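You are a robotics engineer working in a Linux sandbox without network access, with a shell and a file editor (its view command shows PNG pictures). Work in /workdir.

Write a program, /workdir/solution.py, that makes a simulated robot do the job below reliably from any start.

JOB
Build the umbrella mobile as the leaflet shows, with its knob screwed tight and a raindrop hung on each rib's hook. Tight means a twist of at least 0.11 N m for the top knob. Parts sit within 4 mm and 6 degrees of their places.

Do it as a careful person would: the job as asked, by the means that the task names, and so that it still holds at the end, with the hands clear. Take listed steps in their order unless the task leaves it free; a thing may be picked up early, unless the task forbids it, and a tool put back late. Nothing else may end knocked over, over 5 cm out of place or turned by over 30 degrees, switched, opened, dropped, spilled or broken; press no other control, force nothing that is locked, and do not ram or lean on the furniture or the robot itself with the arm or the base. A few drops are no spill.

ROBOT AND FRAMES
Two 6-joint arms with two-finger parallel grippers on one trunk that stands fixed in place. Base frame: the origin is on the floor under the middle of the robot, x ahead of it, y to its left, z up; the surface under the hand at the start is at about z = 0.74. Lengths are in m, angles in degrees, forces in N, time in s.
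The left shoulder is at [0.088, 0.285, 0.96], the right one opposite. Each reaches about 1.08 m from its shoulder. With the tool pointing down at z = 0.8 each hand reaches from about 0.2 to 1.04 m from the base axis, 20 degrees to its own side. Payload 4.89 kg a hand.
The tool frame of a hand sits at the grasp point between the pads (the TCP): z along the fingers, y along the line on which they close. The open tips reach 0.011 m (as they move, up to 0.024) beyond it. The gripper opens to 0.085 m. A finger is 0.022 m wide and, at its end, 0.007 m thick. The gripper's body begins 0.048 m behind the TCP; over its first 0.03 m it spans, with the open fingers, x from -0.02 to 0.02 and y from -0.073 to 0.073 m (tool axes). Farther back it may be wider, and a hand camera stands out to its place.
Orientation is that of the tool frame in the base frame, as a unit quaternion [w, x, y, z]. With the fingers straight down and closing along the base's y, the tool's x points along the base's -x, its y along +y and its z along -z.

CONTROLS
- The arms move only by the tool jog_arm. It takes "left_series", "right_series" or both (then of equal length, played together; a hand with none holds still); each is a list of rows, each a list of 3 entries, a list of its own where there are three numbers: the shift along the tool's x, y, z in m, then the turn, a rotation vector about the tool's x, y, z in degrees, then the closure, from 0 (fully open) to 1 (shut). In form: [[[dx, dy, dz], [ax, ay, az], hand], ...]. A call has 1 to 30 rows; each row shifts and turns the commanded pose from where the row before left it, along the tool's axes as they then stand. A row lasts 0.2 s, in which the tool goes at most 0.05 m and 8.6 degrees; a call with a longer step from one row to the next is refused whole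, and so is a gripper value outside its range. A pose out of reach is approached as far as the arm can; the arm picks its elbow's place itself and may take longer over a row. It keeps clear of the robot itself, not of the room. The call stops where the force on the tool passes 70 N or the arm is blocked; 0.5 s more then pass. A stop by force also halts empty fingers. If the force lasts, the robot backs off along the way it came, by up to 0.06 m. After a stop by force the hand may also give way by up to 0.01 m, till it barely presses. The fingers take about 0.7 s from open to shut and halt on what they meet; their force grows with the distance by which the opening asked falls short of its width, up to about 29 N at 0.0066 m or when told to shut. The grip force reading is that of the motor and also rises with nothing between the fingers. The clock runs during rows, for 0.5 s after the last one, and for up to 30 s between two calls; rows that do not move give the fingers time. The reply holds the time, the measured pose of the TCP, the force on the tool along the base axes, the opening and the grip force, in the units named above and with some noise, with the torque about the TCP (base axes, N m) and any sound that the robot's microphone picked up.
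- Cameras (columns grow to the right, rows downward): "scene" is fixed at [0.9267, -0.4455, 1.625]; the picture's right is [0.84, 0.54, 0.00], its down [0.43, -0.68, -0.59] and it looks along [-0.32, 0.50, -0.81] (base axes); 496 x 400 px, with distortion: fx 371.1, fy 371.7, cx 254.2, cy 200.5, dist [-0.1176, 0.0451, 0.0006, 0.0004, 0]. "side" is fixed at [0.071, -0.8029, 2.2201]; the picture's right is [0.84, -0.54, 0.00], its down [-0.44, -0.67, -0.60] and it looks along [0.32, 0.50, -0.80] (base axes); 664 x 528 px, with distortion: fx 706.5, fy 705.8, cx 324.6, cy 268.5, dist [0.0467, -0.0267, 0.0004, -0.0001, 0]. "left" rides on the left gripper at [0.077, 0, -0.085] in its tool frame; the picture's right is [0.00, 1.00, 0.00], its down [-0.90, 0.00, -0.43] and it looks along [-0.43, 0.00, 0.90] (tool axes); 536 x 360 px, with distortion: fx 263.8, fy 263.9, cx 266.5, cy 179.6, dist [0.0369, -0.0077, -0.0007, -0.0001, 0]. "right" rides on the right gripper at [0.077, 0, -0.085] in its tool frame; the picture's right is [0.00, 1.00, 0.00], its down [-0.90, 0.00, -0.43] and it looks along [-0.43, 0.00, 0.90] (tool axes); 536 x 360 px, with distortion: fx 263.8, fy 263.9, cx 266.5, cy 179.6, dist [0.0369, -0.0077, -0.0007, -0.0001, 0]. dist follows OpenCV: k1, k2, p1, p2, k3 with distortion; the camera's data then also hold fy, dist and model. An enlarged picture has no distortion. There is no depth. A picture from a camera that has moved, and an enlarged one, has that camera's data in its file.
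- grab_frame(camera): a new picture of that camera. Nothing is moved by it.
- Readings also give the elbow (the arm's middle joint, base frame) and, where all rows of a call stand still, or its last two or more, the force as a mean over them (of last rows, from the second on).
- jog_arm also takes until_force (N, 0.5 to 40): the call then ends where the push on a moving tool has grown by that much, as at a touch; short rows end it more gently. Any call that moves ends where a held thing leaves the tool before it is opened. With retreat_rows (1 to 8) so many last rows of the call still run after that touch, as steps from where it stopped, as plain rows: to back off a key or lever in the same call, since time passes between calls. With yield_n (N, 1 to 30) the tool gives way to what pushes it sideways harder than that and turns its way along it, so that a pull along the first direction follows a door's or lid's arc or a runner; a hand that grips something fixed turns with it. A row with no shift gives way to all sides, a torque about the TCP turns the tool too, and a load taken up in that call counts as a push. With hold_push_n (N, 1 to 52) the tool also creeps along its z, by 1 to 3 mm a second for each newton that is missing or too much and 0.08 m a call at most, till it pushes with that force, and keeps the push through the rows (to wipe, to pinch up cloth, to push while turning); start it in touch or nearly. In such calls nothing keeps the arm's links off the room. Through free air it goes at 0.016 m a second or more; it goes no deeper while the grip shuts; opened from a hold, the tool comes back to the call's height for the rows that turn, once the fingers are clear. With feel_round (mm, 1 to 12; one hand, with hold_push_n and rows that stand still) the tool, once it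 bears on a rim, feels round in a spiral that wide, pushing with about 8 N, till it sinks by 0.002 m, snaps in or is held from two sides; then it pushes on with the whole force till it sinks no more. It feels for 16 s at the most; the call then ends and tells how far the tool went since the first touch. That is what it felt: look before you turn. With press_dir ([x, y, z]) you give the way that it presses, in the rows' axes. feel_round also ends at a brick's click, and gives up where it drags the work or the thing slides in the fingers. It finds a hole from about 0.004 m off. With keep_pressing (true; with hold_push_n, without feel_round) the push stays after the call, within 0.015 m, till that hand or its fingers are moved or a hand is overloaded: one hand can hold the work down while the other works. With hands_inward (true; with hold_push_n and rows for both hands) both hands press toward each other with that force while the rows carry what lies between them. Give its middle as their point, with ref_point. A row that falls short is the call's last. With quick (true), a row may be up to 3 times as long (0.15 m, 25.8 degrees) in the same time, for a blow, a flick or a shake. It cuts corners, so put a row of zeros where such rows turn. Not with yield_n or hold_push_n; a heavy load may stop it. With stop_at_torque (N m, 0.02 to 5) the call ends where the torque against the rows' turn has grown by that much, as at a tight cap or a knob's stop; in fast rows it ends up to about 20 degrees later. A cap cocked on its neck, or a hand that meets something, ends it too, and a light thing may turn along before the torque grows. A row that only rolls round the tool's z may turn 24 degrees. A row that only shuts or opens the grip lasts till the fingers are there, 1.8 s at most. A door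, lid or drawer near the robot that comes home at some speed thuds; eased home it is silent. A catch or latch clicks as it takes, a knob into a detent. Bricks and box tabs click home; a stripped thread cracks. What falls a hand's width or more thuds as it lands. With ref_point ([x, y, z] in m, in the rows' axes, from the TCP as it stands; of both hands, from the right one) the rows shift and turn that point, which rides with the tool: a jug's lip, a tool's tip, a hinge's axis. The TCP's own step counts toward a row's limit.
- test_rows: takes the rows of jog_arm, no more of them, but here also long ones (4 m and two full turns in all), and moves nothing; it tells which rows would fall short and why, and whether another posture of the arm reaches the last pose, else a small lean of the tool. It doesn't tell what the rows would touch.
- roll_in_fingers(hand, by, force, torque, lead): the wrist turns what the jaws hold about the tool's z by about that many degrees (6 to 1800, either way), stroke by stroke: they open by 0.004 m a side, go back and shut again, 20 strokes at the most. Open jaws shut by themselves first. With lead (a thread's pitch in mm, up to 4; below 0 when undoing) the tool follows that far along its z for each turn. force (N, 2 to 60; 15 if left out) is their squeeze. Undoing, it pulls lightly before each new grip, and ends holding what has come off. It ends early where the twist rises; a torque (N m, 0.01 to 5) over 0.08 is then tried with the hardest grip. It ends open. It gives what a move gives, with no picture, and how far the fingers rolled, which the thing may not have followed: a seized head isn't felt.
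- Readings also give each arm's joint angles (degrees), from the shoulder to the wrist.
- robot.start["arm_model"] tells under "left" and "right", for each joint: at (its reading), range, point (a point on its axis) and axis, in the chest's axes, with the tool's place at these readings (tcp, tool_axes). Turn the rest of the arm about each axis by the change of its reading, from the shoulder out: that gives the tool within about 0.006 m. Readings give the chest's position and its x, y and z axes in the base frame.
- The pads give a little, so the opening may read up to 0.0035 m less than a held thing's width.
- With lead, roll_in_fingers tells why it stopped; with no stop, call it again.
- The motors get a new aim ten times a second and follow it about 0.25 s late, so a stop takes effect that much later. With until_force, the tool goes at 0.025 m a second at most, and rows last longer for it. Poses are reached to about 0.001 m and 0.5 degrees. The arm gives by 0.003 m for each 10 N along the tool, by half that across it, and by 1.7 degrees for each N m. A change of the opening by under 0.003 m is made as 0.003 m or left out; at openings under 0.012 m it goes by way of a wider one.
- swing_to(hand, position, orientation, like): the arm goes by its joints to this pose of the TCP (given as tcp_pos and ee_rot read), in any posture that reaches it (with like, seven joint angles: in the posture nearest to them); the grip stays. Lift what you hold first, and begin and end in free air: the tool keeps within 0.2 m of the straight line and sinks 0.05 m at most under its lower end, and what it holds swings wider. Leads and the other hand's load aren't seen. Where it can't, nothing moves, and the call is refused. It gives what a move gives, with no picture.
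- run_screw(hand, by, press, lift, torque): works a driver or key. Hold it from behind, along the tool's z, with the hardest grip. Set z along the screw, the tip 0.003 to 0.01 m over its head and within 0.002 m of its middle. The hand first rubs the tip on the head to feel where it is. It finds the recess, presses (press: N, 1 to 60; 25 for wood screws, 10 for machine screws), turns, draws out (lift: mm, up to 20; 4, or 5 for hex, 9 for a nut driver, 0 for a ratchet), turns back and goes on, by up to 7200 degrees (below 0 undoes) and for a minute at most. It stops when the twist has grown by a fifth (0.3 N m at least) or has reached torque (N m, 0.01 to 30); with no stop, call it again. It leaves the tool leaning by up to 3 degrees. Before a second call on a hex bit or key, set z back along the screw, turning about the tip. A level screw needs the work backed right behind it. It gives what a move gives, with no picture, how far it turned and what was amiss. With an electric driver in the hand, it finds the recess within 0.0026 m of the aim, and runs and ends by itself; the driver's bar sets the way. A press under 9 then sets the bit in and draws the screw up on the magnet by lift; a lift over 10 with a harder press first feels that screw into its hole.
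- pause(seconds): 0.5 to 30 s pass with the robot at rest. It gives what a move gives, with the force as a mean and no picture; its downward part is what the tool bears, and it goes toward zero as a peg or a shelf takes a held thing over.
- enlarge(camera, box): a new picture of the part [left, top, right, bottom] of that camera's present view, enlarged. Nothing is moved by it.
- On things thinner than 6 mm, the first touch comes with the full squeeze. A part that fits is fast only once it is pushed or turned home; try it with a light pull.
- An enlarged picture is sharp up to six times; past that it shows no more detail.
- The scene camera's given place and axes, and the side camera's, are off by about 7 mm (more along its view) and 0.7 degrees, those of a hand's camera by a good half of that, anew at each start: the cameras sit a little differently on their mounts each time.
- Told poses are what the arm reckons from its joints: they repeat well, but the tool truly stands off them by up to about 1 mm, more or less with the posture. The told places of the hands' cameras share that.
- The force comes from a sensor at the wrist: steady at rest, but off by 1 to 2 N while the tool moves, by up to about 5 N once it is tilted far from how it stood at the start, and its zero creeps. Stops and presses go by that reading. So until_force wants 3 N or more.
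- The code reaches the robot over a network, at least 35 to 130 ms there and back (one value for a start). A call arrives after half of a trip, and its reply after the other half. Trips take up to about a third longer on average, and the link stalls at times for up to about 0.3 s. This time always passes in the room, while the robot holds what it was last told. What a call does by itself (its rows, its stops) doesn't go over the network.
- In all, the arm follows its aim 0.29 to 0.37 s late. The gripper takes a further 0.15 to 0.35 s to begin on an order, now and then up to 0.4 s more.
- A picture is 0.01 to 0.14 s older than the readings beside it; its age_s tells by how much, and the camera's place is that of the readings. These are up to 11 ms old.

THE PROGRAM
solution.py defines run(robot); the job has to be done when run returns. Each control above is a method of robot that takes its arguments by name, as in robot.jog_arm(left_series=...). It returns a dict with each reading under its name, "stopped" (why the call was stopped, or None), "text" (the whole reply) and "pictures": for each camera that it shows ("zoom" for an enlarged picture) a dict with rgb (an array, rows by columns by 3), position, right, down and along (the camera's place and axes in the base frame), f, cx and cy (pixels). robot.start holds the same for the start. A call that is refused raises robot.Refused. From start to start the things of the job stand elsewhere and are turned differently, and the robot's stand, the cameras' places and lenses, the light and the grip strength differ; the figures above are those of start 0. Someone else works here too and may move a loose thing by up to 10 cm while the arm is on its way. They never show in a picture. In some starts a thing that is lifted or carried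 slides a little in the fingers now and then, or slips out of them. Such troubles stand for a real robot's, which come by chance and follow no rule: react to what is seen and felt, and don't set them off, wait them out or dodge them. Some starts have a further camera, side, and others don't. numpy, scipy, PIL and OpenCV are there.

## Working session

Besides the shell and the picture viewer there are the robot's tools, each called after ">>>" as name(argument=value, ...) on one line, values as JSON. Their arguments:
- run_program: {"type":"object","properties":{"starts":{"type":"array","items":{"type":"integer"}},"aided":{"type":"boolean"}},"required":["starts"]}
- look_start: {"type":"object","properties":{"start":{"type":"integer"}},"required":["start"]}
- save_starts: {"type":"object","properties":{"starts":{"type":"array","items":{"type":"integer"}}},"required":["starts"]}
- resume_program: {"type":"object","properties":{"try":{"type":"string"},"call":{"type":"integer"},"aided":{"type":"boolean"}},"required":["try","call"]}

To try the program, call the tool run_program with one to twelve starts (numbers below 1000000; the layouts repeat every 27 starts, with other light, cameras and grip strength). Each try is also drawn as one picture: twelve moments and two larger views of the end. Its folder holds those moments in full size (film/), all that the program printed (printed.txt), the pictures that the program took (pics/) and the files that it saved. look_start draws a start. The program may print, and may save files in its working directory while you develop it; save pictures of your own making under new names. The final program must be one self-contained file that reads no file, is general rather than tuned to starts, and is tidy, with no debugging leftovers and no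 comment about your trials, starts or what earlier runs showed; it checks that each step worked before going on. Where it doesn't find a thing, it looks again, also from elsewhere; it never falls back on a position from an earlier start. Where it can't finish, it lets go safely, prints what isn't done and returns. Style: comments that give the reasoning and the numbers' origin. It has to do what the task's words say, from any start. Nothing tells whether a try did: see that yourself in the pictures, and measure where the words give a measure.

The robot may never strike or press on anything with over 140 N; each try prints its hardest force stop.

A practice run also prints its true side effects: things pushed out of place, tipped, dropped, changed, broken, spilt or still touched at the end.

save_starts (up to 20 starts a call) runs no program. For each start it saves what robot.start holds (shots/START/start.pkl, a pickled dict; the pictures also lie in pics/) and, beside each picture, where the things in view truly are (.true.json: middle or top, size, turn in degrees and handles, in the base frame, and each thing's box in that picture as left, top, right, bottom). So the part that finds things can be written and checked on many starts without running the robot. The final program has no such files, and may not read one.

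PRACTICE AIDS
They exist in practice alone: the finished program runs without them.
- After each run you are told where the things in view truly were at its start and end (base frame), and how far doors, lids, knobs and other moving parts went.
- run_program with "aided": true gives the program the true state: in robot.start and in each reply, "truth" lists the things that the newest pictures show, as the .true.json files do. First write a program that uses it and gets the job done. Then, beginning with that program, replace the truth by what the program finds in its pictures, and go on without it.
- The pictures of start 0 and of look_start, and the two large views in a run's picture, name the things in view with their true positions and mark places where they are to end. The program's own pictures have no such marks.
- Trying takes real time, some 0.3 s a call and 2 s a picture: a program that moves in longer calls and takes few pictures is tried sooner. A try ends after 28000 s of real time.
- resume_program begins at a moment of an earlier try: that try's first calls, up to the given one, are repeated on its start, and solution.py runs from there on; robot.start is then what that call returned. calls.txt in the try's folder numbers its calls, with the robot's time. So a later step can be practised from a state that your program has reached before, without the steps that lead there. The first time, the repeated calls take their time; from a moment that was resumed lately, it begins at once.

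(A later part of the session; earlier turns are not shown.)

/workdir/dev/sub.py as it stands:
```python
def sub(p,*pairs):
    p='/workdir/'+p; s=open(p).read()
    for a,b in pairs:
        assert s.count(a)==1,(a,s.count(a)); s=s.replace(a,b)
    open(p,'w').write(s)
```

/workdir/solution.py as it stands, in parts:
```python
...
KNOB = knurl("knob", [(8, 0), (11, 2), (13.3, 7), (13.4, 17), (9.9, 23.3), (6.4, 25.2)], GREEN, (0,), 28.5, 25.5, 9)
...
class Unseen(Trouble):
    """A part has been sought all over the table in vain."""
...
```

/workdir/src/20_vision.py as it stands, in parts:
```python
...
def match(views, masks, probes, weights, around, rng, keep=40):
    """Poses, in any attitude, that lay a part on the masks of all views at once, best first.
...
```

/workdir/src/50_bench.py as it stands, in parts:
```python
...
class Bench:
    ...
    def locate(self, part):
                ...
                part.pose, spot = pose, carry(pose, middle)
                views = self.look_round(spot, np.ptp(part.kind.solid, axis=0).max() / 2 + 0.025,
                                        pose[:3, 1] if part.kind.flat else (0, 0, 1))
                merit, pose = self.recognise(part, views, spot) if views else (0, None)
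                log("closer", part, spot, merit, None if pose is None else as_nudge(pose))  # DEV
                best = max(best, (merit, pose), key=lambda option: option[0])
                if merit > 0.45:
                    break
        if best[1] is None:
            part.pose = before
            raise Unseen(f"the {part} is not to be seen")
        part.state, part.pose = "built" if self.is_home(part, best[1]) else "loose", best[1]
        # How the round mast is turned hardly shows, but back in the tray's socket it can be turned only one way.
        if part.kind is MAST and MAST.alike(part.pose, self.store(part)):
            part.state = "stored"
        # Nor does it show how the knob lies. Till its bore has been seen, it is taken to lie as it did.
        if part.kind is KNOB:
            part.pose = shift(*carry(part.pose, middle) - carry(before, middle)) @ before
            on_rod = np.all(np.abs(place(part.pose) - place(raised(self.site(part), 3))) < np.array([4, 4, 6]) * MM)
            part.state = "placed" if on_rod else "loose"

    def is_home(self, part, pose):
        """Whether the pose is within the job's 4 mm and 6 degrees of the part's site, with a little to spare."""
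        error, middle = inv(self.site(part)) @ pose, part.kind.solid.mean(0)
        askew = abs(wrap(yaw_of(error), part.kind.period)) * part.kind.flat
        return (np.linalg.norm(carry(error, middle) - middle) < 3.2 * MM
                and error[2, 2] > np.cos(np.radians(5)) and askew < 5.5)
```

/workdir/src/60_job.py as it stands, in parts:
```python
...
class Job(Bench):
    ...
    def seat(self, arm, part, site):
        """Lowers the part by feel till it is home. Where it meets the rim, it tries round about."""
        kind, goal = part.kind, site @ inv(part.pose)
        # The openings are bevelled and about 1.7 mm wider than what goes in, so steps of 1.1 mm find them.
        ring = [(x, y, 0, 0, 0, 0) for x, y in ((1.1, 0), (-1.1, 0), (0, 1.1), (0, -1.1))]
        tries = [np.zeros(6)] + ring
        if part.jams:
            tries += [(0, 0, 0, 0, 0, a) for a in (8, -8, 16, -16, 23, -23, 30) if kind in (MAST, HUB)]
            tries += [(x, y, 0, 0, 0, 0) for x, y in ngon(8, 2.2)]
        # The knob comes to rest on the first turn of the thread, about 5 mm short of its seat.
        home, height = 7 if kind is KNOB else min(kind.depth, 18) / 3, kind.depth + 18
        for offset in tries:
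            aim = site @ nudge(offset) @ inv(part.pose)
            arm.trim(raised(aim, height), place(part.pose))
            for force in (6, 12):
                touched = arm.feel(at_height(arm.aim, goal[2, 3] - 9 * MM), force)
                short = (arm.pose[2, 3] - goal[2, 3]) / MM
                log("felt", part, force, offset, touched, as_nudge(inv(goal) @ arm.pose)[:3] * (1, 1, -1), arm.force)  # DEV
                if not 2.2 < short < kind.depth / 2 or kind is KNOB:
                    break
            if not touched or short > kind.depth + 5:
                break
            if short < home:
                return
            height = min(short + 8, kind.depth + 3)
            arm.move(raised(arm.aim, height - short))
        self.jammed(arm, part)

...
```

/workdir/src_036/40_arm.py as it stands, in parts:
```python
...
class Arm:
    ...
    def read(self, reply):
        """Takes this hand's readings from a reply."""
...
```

View /workdir/v/b.png

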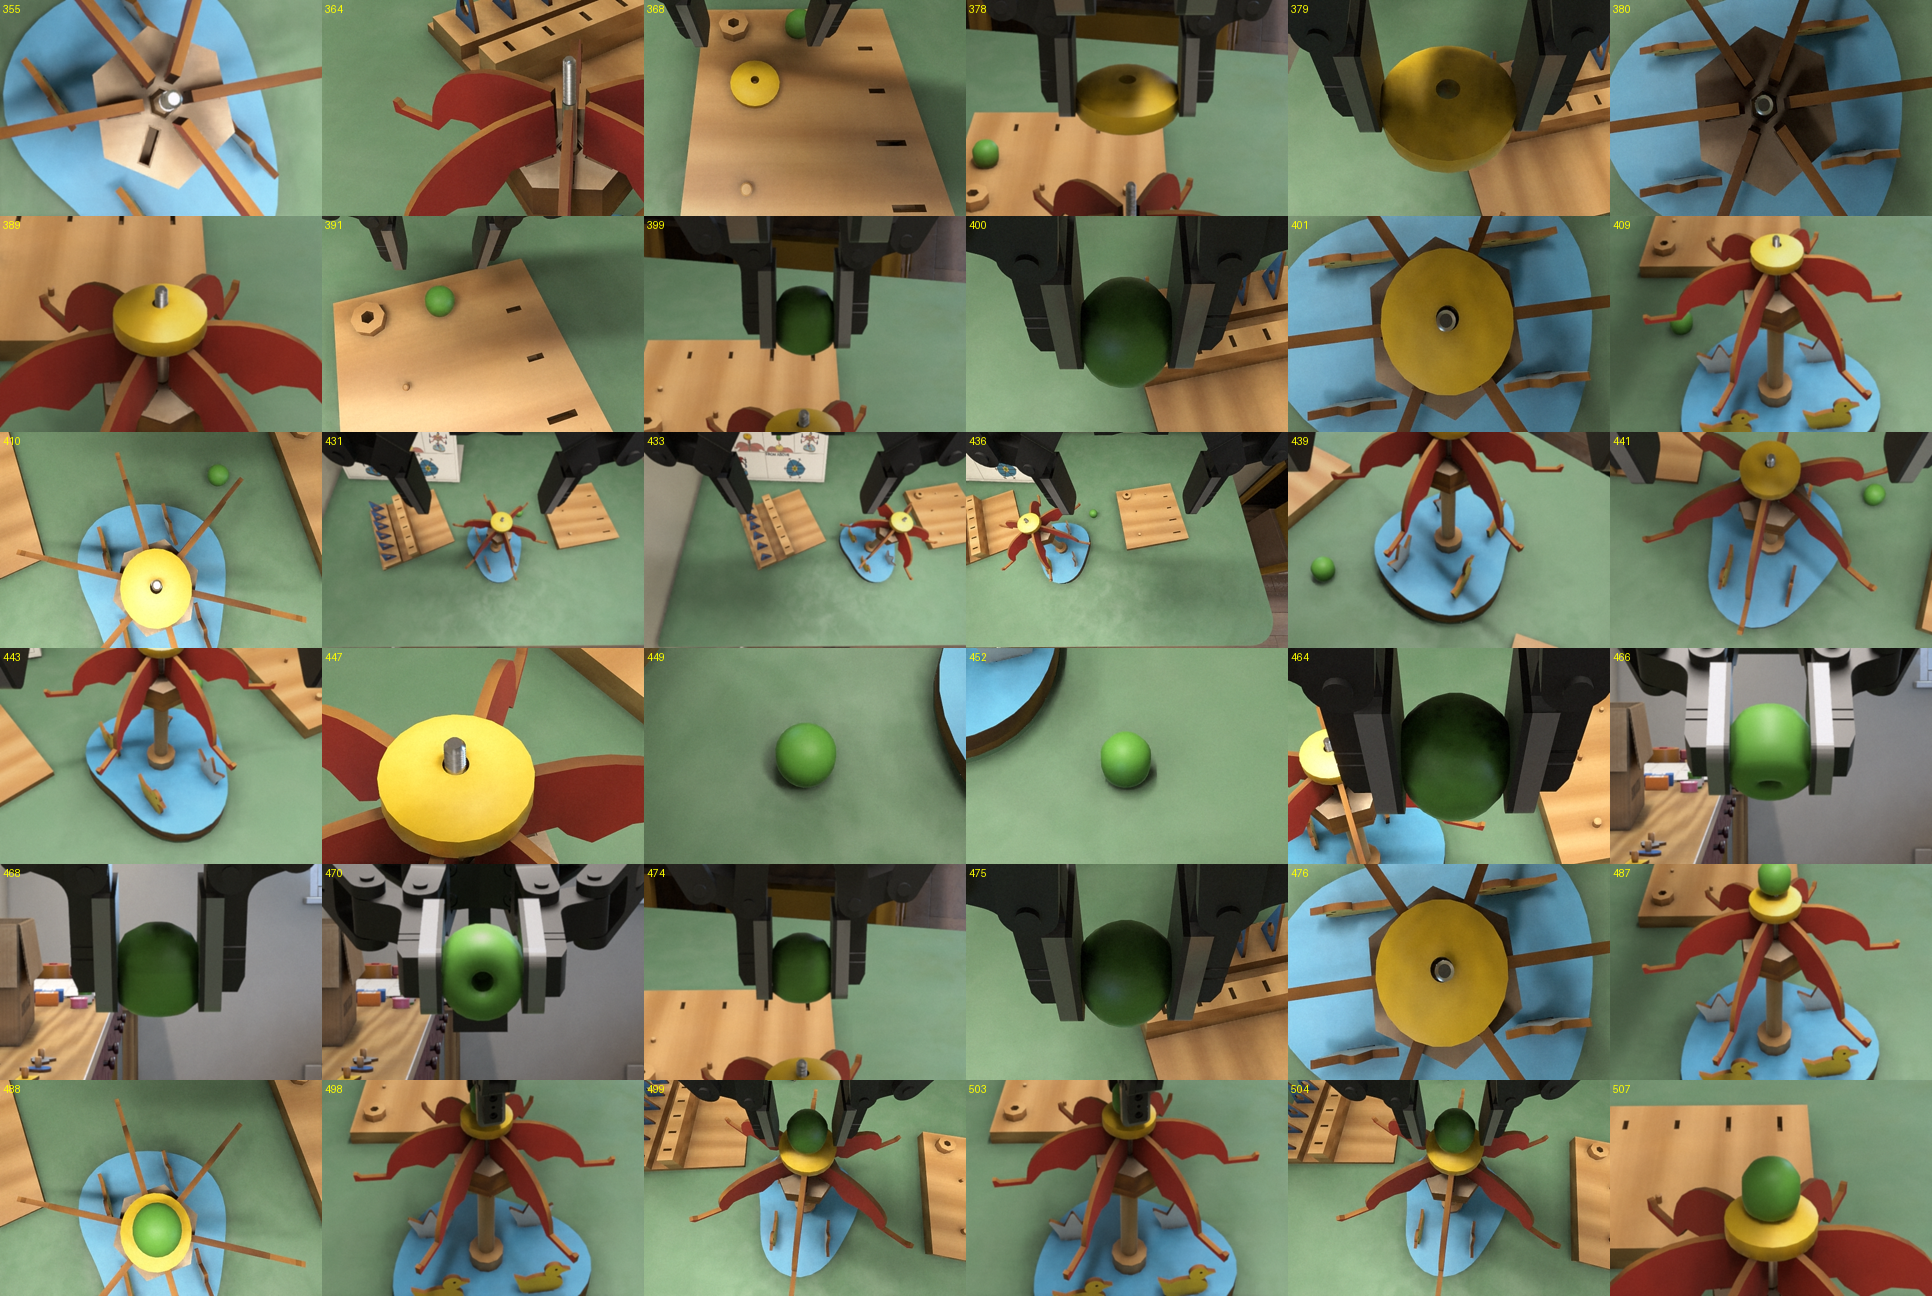

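```bash
cd /workdir; for f in runs/033_*/log.txt runs/034_*/log.txt; do echo -n "$(dirname $f | cut -d_ -f2) "; grep -h "inspect knob\|felt knob\|rolled" $f | sed 's/^c[0-9]* p[0-9]* t[0-9]* //; s/rolled.* \([-0-9.e]*\)$/R\1/; s/\[0. 0. 0. 0. 0. 0.\]//' | tr '\n' ' ' | cut -c1-230; echo; done; sed -n 355,372p runs/037_start14/calls.txt
```

```text
start191 inspect knob [ 0.19  0.21  0.19 -0.03  0.97 -0.  ] [0.31 0.37] felt knob 6  True [-0.21  0.23  4.31] [-0.8 -0.4  0.8] R30 R28 R27.8 

start192 inspect knob [ 3.84 -0.62 -0.22  0.03 -0.58  0.  ] [0.28 0.37] felt knob 6  True [-1.14 -0.13  8.13] [0.  0.2 2.8] felt knob 6 (1.1, 0, 0, 0, 0, 0) True [ 0.14 -1.51  4.7 ] [0.3 0.4 0.5] R30.2 R28 R27.3 

start193 inspect knob [ 1.56 -0.24 -3.97  0.12  0.18 -0.  ] [0.36 0.41] felt knob 6  True [-1.08 -0.28  4.94] [ 0.9 -0.3  1. ] R27.1 R25.9 R25.4 

start194 inspect knob [ 0.21  1.06  0.36  0.06 -0.07  0.  ] [0.32 0.3 ] felt knob 6  True [-0.63  0.3   4.35] [-0.3  0.   2.4] R31.7 R28.9 R27.9 

start195 inspect knob [ 2.63 -0.1   0.37 -0.1  -0.68 -0.  ] [0.52 0.59] felt knob 6  True [ 0.76 -1.08  4.05] [ 0.7 -0.1  1.5] R30 R27.9 R27.2 

start196 inspect knob [-0.3   1.37  0.29 -0.01  1.08 -0.  ] [0.22 0.31] felt knob 6  True [-0.13  0.58  4.33] [ 0.2 -0.1  1.7] R31.3 R28.9 R28.9 

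start197 inspect knob [ 0.08  0.81  0.24 -0.18  0.25 -0.  ] [0.27 0.53] felt knob 6  True [-0.5  -0.56  4.36] [-0.6  0.5  1.5] R30.3 R29.5 R29 

start198 inspect knob [ 2.79 -0.6   0.26 -0.21 -0.31 -0.  ] [0.46 0.34] felt knob 6  True [-0.68 -0.16  3.26] [ 0.8 -0.3 -0.7] R29.3 R26.8 R25.6 

start199 inspect knob [-0.52  0.94 -0.55  0.05  0.23  0.  ] [0.25 0.33] felt knob 6  True [ 0.02 -0.03  4.77] [0.6 0.1 1.3] R30.7 R29 R28.3 

start200 inspect knob [ 1.65  1.02  0.22  0.1   0.87 -0.  ] [0.29 0.29] felt knob 6  True [-0.46  0.58  4.46] [-1.5  0.4  0.9] R29.8 R28 R27 

start201 inspect knob [ 2.91 -0.5   0.21  0.12  0.52  0.  ] [0.27 0.47] felt knob 6  True [-0.46 -0.48  1.47] [0.6 0.3 0.7] R29.8 R28.1 R28.2 

start202 inspect knob [ 3.69 -0.73  0.33  0.25 -0.21  0.  ] [0.46 0.36] felt knob 6  True [-0.51  0.18  4.35] [-0.6  1.6  0.5] R30.1 R28 R27.7 

start216 inspect knob [ 1.24  0.99 -0.8  -0.28 -0.45  0.  ] [0.28 0.36] felt knob 6  True [ 0.13 -0.31  5.4 ] [-0.1 -0.3  1.1] R31.6 R29 R29 

start217 inspect knob [ 1.27 -0.2   0.55  0.    0.22  0.  ] [0.45 0.29] felt knob 6  True [ 0.02 -0.41  4.15] [0.  0.8 0.8] R31.9 R30.8 R31.2 

start218 inspect knob [ 2.78  0.   -0.07 -0.05 -0.07  0.  ] [0.5  0.39] felt knob 6  True [-0.22 -0.56  4.55] [0.4 0.9 1.6] R29.2 R27.3 R26.3 

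start219 inspect knob [ 2.93 -0.54  0.6   0.11 -0.09 -0.  ] [0.17 0.38] felt knob 6  True [0.61 0.12 4.02] [ 0.  -0.3  1. ] R30.1 R27.3 R26.9 

start220 
start222 inspect knob [-0.75 -0.33  0.88 -0.13  0.15  0.  ] [0.45 0.18] felt knob 6  True [-0.25 -0.41  4.52] [ 0.1 -0.5  1.9] R27.2 R25.3 R24.7 

start224 
start225 inspect knob [ 2.39 -0.34  0.78  0.    0.26  0.  ] [0.54 0.4 ] felt knob 6  True [-0.29 -0.16  3.5 ] [-1.2 -1.   1. ] R30.3 R28.3 R27.4 

start226 inspect knob [ 1.48  0.47  0.31 -0.1  -0.18  0.  ] [0.3 0.4] felt knob 6  True [ 0.41 -0.84  4.19] [-0.1  0.   1.3] R31 R29.5 R29.6 

start227 inspect knob [1.1  0.19 0.47 0.03 1.11 0.  ] [0.39 0.47] felt knob 6  True [-0.35  0.18  4.21] [0.  0.6 1.5] R30.2 R27.4 R27.1 

start228 
start229 inspect knob [ 0.1   1.74 -0.41 -0.08 -0.16  0.  ] [0.13 0.55] felt knob 6  True [-1.08  0.2   5.2 ] [0.8 1.  0.3] R31 R28.5 R28.8 

355 663.2 s jog_arm
356 664.7 s jog_arm
357 667.4 s jog_arm
358 668.9 s jog_arm
359 670.8 s jog_arm
360 672.3 s jog_arm
361 674.6 s jog_arm
362 674.6 s enlarge
363 674.6 s enlarge
364 676.5 s jog_arm
365 678.0 s jog_arm
366 679.3 s jog_arm
367 680.6 s jog_arm
368 683.7 s jog_arm
369 686.5 s roll_in_fingers
370 688.4 s jog_arm
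371 689.9 s jog_arm
372 694.9 s jog_arm
```

```bash
cd /workdir; grep -h "felt knob" runs/0[23]*/log.txt | sed 's/.*True \[ *//; s/\].*//' | awk '{printf "%.1f\n",$3}' | sort -n | tr '\n' ' '; echo; grep -h -B1 -A2 "felt knob" runs/0[23]*/log.txt | grep -B2 "felt knob 6 (" | cut -c1-120 | head -30
```

```text
1.5 2.2 3.3 3.5 3.6 3.7 4.0 4.0 4.0 4.0 4.0 4.2 4.2 4.2 4.2 4.3 4.3 4.3 4.3 4.3 4.4 4.4 4.5 4.5 4.5 4.5 4.5 4.5 4.6 4.7 4.8 4.9 4.9 5.1 5.2 5.4 6.0 6.2 6.2 6.2 6.3 6.5 6.5 6.6 6.7 7.0 7.0 7.1 7.1 7.1 7.3 8.1 8.2 8.2 8.5 8.5 8.7 
c864 p221 t2084 top [-0.01 -0.    0.82  0.01  0.33  0.07] [0.82]
c869 p221 t2098 felt knob 6 [0. 0. 0. 0. 0. 0.] True [-1.56  0.22  8.52] [-0.9 -0.1  3. ]
c874 p221 t2105 felt knob 6 (1.1, 0, 0, 0, 0, 0) True [-2.63 -0.23  8.15] [-1.2 -0.5  2.6]
c879 p221 t2113 felt knob 6 (-1.1, 0, 0, 0, 0, 0) True [-0.59  0.73  8.68] [-1.1 -0.3  2.6]
c882 p221 t2117 felt knob 6 (0, 1.1, 0, 0, 0, 0) True [-1.73  0.91  8.51] [-0.9  0.   2.8]
c885 p221 t2121 felt knob 6 (0, -1.1, 0, 0, 0, 0) True [-1.3  -1.09  8.23] [-1.4  0.2  2.9]
--
c892 p224 t2130 top [-0.01 -0.    0.78 -0.    0.16  0.07] [0.85]
c897 p224 t2145 felt knob 6 [0. 0. 0. 0. 0. 0.] True [-2.96  0.47  6.69] [-1.5 -0.7  3.3]
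c902 p224 t2153 felt knob 6 (1.1, 0, 0, 0, 0, 0) True [-3.94  0.51  6.23] [-1.  -0.4  2.5]
c906 p224 t2158 felt knob 6 (-1.1, 0, 0, 0, 0, 0) True [-2.01  0.94  7.02] [-1.1 -0.5  2.6]
c911 p224 t2166 felt knob 6 (0, 1.1, 0, 0, 0, 0) True [-2.58  1.33  6.59] [-0.9 -0.5  3.3]
c916 p224 t2173 felt knob 6 (0, -1.1, 0, 0, 0, 0) True [-1.45 -0.66  7.14] [-1.  -0.7  2.9]
c921 p224 t2180 felt knob 6 (np.float64(2.2), np.float64(0.0), 0, 0, 0, 0) True [-4.85 -0.46  6.03] [-1.5 -0.7  3.2]
c925 p224 t2186 felt knob 6 (np.float64(1.5556349186104048), np.float64(1.5556349186104046), 0, 0, 0, 0) True [-3.68  1.
c928 p224 t2190 felt knob 6 (np.float64(1.3471114790620887e-16), np.float64(2.2), 0, 0, 0, 0) True [-3.5   2.39  6.46] [
c931 p224 t2195 felt knob 6 (np.float64(-1.5556349186104046), np.float64(1.5556349186104048), 0, 0, 0, 0) True [-1.49  1
c936 p224 t2202 felt knob 6 (np.float64(-2.2), np.float64(2.6942229581241775e-16), 0, 0, 0, 0) True [-0.41  0.02  7.29] 
c939 p224 t2206 felt knob 6 (np.float64(-1.555634918610405), np.float64(-1.5556349186104046), 0, 0, 0, 0) True [-0.87 -1
c942 p224 t2210 felt knob 6 (np.float64(-4.0413344371862655e-16), np.float64(-2.2), 0, 0, 0, 0) True [-2.24 -1.78  7.09]
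c947 p224 t2218 felt knob 6 (np.float64(1.5556349186104044), np.float64(-1.555634918610405), 0, 0, 0, 0) True [-3.79 -1.
--
c371 p90 t731 top [ 0.01 -0.    0.74 -0.3  -0.14 -0.11] [0.85]
c374 p90 t740 felt knob 6 [0. 0. 0. 0. 0. 0.] True [-1.14 -0.13  8.13] [0.  0.2 2.8]
c378 p90 t746 felt knob 6 (1.1, 0, 0, 0, 0, 0) True [ 0.14 -1.51  4.7 ] [0.3 0.4 0.5]
```

```bash
cd /workdir; cat > /tmp/e6.py <<'E'
exec(open('/workdir/dev/sub.py').read())
sub('src/60_job.py',
("""        # The knob comes to rest on the first turn of the thread, about 5 mm short of its seat.
        home, height = 7 if""","""        # The knob comes to rest on the thread's first turn, 4.5 mm short of its seat; on the rod's tip it is 8 mm.
        home, height = 6 if"""))
E
python3 /tmp/e6.py; cat > dev/margins.py <<'E'
import re,glob,sys,collections,numpy as np
D=collections.defaultdict(list)
def nums(s): return [float(x) for x in re.findall(r'-?\d+\.?\d*(?:e-?\d+)?',s)]
for f in sorted(sum([glob.glob('/workdir/runs/%s_*/log.txt'%r) for r in sys.argv[1:]],[])):
    run=f.split('/')[-2].replace('_start',':'); L=open(f).read().split('\n'); pend={}
    for l in L:
        m=re.match(r'c\d+ p(\d+) t\d+ (\w+) (.*)',l)
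        if not m: continue
        p,k,r=m.groups(); w='%s/%s'%(run,p); br=re.findall(r'\[+(.*?)\]+',r)
        if k=='confirm':
            part=re.match(r'[a-z]+( \d)?',r).group(0); pend[part]=(nums(br[1])[0],nums(br[0]),w)
        elif k=='inspect': D['inspect '+r.split()[0]+' >0.2'].append((max(nums(br[1])),w))
        elif k=='follow': D['follow '+r.split()[0]+' >.25/.14'].append((nums(br[1])[0],w))
        elif k=='find': D['find '+r.split()[0]+' >.35'].append((nums(br[0])[0],w))
        elif k=='top': D['top >.25'].append((max(nums(br[1])),w))
        elif k=='rib': D['rib >.35'].append((nums(br[1])[0],w))
        elif k=='calibrate': D['calibrate >.35'].append((min(nums(br[1])),w))
        if k=='confirm': D['confirm any '+r.split()[0]].append((nums(br[1])[0],w))
for k,v in sorted(D.items()):
    v.sort(); print('%-26s n=%3d med %.2f | '%(k,len(v),v[len(v)//2][0])+' '.join('%.2f(%s)'%x for x in v[:5]))
E
python3 dev/margins.py 033
```

```text
calibrate >.35             n= 25 med 0.76 | 0.69(033:192/23) 0.69(033:195/16) 0.69(033:199/15) 0.70(033:192/9) 0.70(033:195/10)
confirm any cap            n= 12 med 0.71 | 0.59(033:197/73) 0.65(033:196/73) 0.66(033:202/73) 0.67(033:195/73) 0.68(033:201/75)
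confirm any drop           n=148 med 0.78 | 0.17(033:199/101) 0.18(033:199/135) 0.25(033:201/122) 0.25(033:201/135) 0.37(033:192/117)
confirm any duck           n= 50 med 0.70 | 0.15(033:192/128) 0.22(033:199/138) 0.31(033:199/140) 0.34(033:195/114) 0.42(033:198/128)
confirm any hub            n= 12 med 0.78 | 0.68(033:195/44) 0.72(033:191/44) 0.76(033:200/43) 0.77(033:193/43) 0.78(033:192/57)
confirm any knob           n= 12 med 0.77 | 0.65(033:195/82) 0.68(033:196/82) 0.69(033:198/86) 0.73(033:193/81) 0.76(033:199/81)
confirm any mast           n= 12 med 0.76 | 0.65(033:192/52) 0.66(033:195/39) 0.68(033:197/39) 0.72(033:199/38) 0.74(033:196/39)
confirm any rib            n= 73 med 0.74 | 0.27(033:198/59) 0.36(033:193/47) 0.36(033:195/52) 0.39(033:200/47) 0.40(033:192/69)
confirm any splash         n= 49 med 0.74 | 0.28(033:194/115) 0.32(033:198/130) 0.35(033:191/116) 0.37(033:194/114) 0.38(033:194/116)
find base >.35             n= 18 med 0.92 | 0.53(033:198/88) 0.55(033:201/92) 0.56(033:201/101) 0.60(033:192/3) 0.62(033:199/104)
find rack >.35             n= 30 med 0.82 | 0.52(033:201/1) 0.56(033:199/1) 0.57(033:201/18) 0.60(033:199/17) 0.62(033:201/102)
find tray >.35             n= 30 med 0.91 | 0.77(033:199/2) 0.77(033:201/103) 0.77(033:201/17) 0.77(033:201/2) 0.77(033:201/94)
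follow base >.25/.14       n= 79 med 0.57 | 0.42(033:194/28) 0.45(033:199/28) 0.49(033:192/42) 0.49(033:193/20) 0.49(033:200/28)
follow rack >.25/.14       n=144 med 0.39 | 0.20(033:201/47) 0.24(033:201/115) 0.27(033:198/44) 0.29(033:192/62) 0.29(033:195/65)
follow tray >.25/.14       n= 96 med 0.59 | 0.40(033:194/18) 0.40(033:197/35) 0.42(033:193/18) 0.43(033:191/19) 0.43(033:199/18)
inspect cap >0.2           n= 12 med 0.57 | 0.37(033:199/70) 0.45(033:194/70) 0.46(033:198/71) 0.49(033:202/71) 0.54(033:197/71)
inspect drop >0.2          n= 77 med 0.65 | 0.50(033:194/103) 0.50(033:194/87) 0.50(033:194/95) 0.51(033:194/83) 0.51(033:194/91)
inspect duck >0.2          n= 25 med 0.69 | 0.63(033:197/20) 0.63(033:198/23) 0.65(033:193/23) 0.65(033:196/24) 0.66(033:191/24)
inspect hub >0.2           n= 12 med 0.72 | 0.60(033:196/42) 0.62(033:199/41) 0.63(033:200/41) 0.67(033:194/41) 0.69(033:191/42)
inspect knob >0.2          n= 12 med 0.41 | 0.29(033:200/75) 0.31(033:196/76) 0.32(033:194/75) 0.33(033:199/75) 0.37(033:191/76)
inspect mast >0.2          n= 12 med 0.81 | 0.73(033:195/37) 0.75(033:192/50) 0.77(033:196/37) 0.78(033:199/36) 0.79(033:191/37)
inspect rib >0.2           n= 72 med 0.81 | 0.72(033:198/49) 0.73(033:198/57) 0.75(033:197/46) 0.75(033:198/66) 0.75(033:199/45)
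inspect splash >0.2        n= 24 med 0.58 | 0.48(033:196/32) 0.53(033:198/31) 0.55(033:196/28) 0.57(033:193/27) 0.57(033:197/32)
rib >.35                   n= 72 med 0.81 | 0.72(033:193/92) 0.72(033:195/101) 0.72(033:195/105) 0.73(033:193/100) 0.73(033:193/104)
top >.25                   n=124 med 0.58 | 0.36(033:195/79) 0.38(033:198/67) 0.39(033:192/80) 0.39(033:202/67) 0.40(033:195/67)
```

```bash
cd /workdir; cat > /tmp/e7.py <<'E'
exec(open('/workdir/dev/sub.py').read())
sub('src/50_bench.py',
("""        if best[1] is None:
            part.pose = before
            raise Unseen(f"the {part} is not to be seen")
        part.state, part.pose = "built" if self.is_home(part, best[1]) else "loose", best[1]
""","""        part.pose = before if best[1] is None else best[1]
        if best[1] is None:
            if self.attempt < 8 or part.kind is KNOB or not self.is_home(part, before):
                raise Unseen(f"the {part} is not to be seen")
            print(f"The {part} cannot be made out, but it was felt to go home and three searches show it nowhere else.")
        part.state = "built" if self.is_home(part, part.pose) else "loose"
"""))
E
python3 /tmp/e7.py; rm -rf src_038; cp -r src src_038; python3 build.py; awk 'length>120 && !/# DEV/{print FILENAME": "FNR}' src/*.py
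```

```text
2236 lines
```

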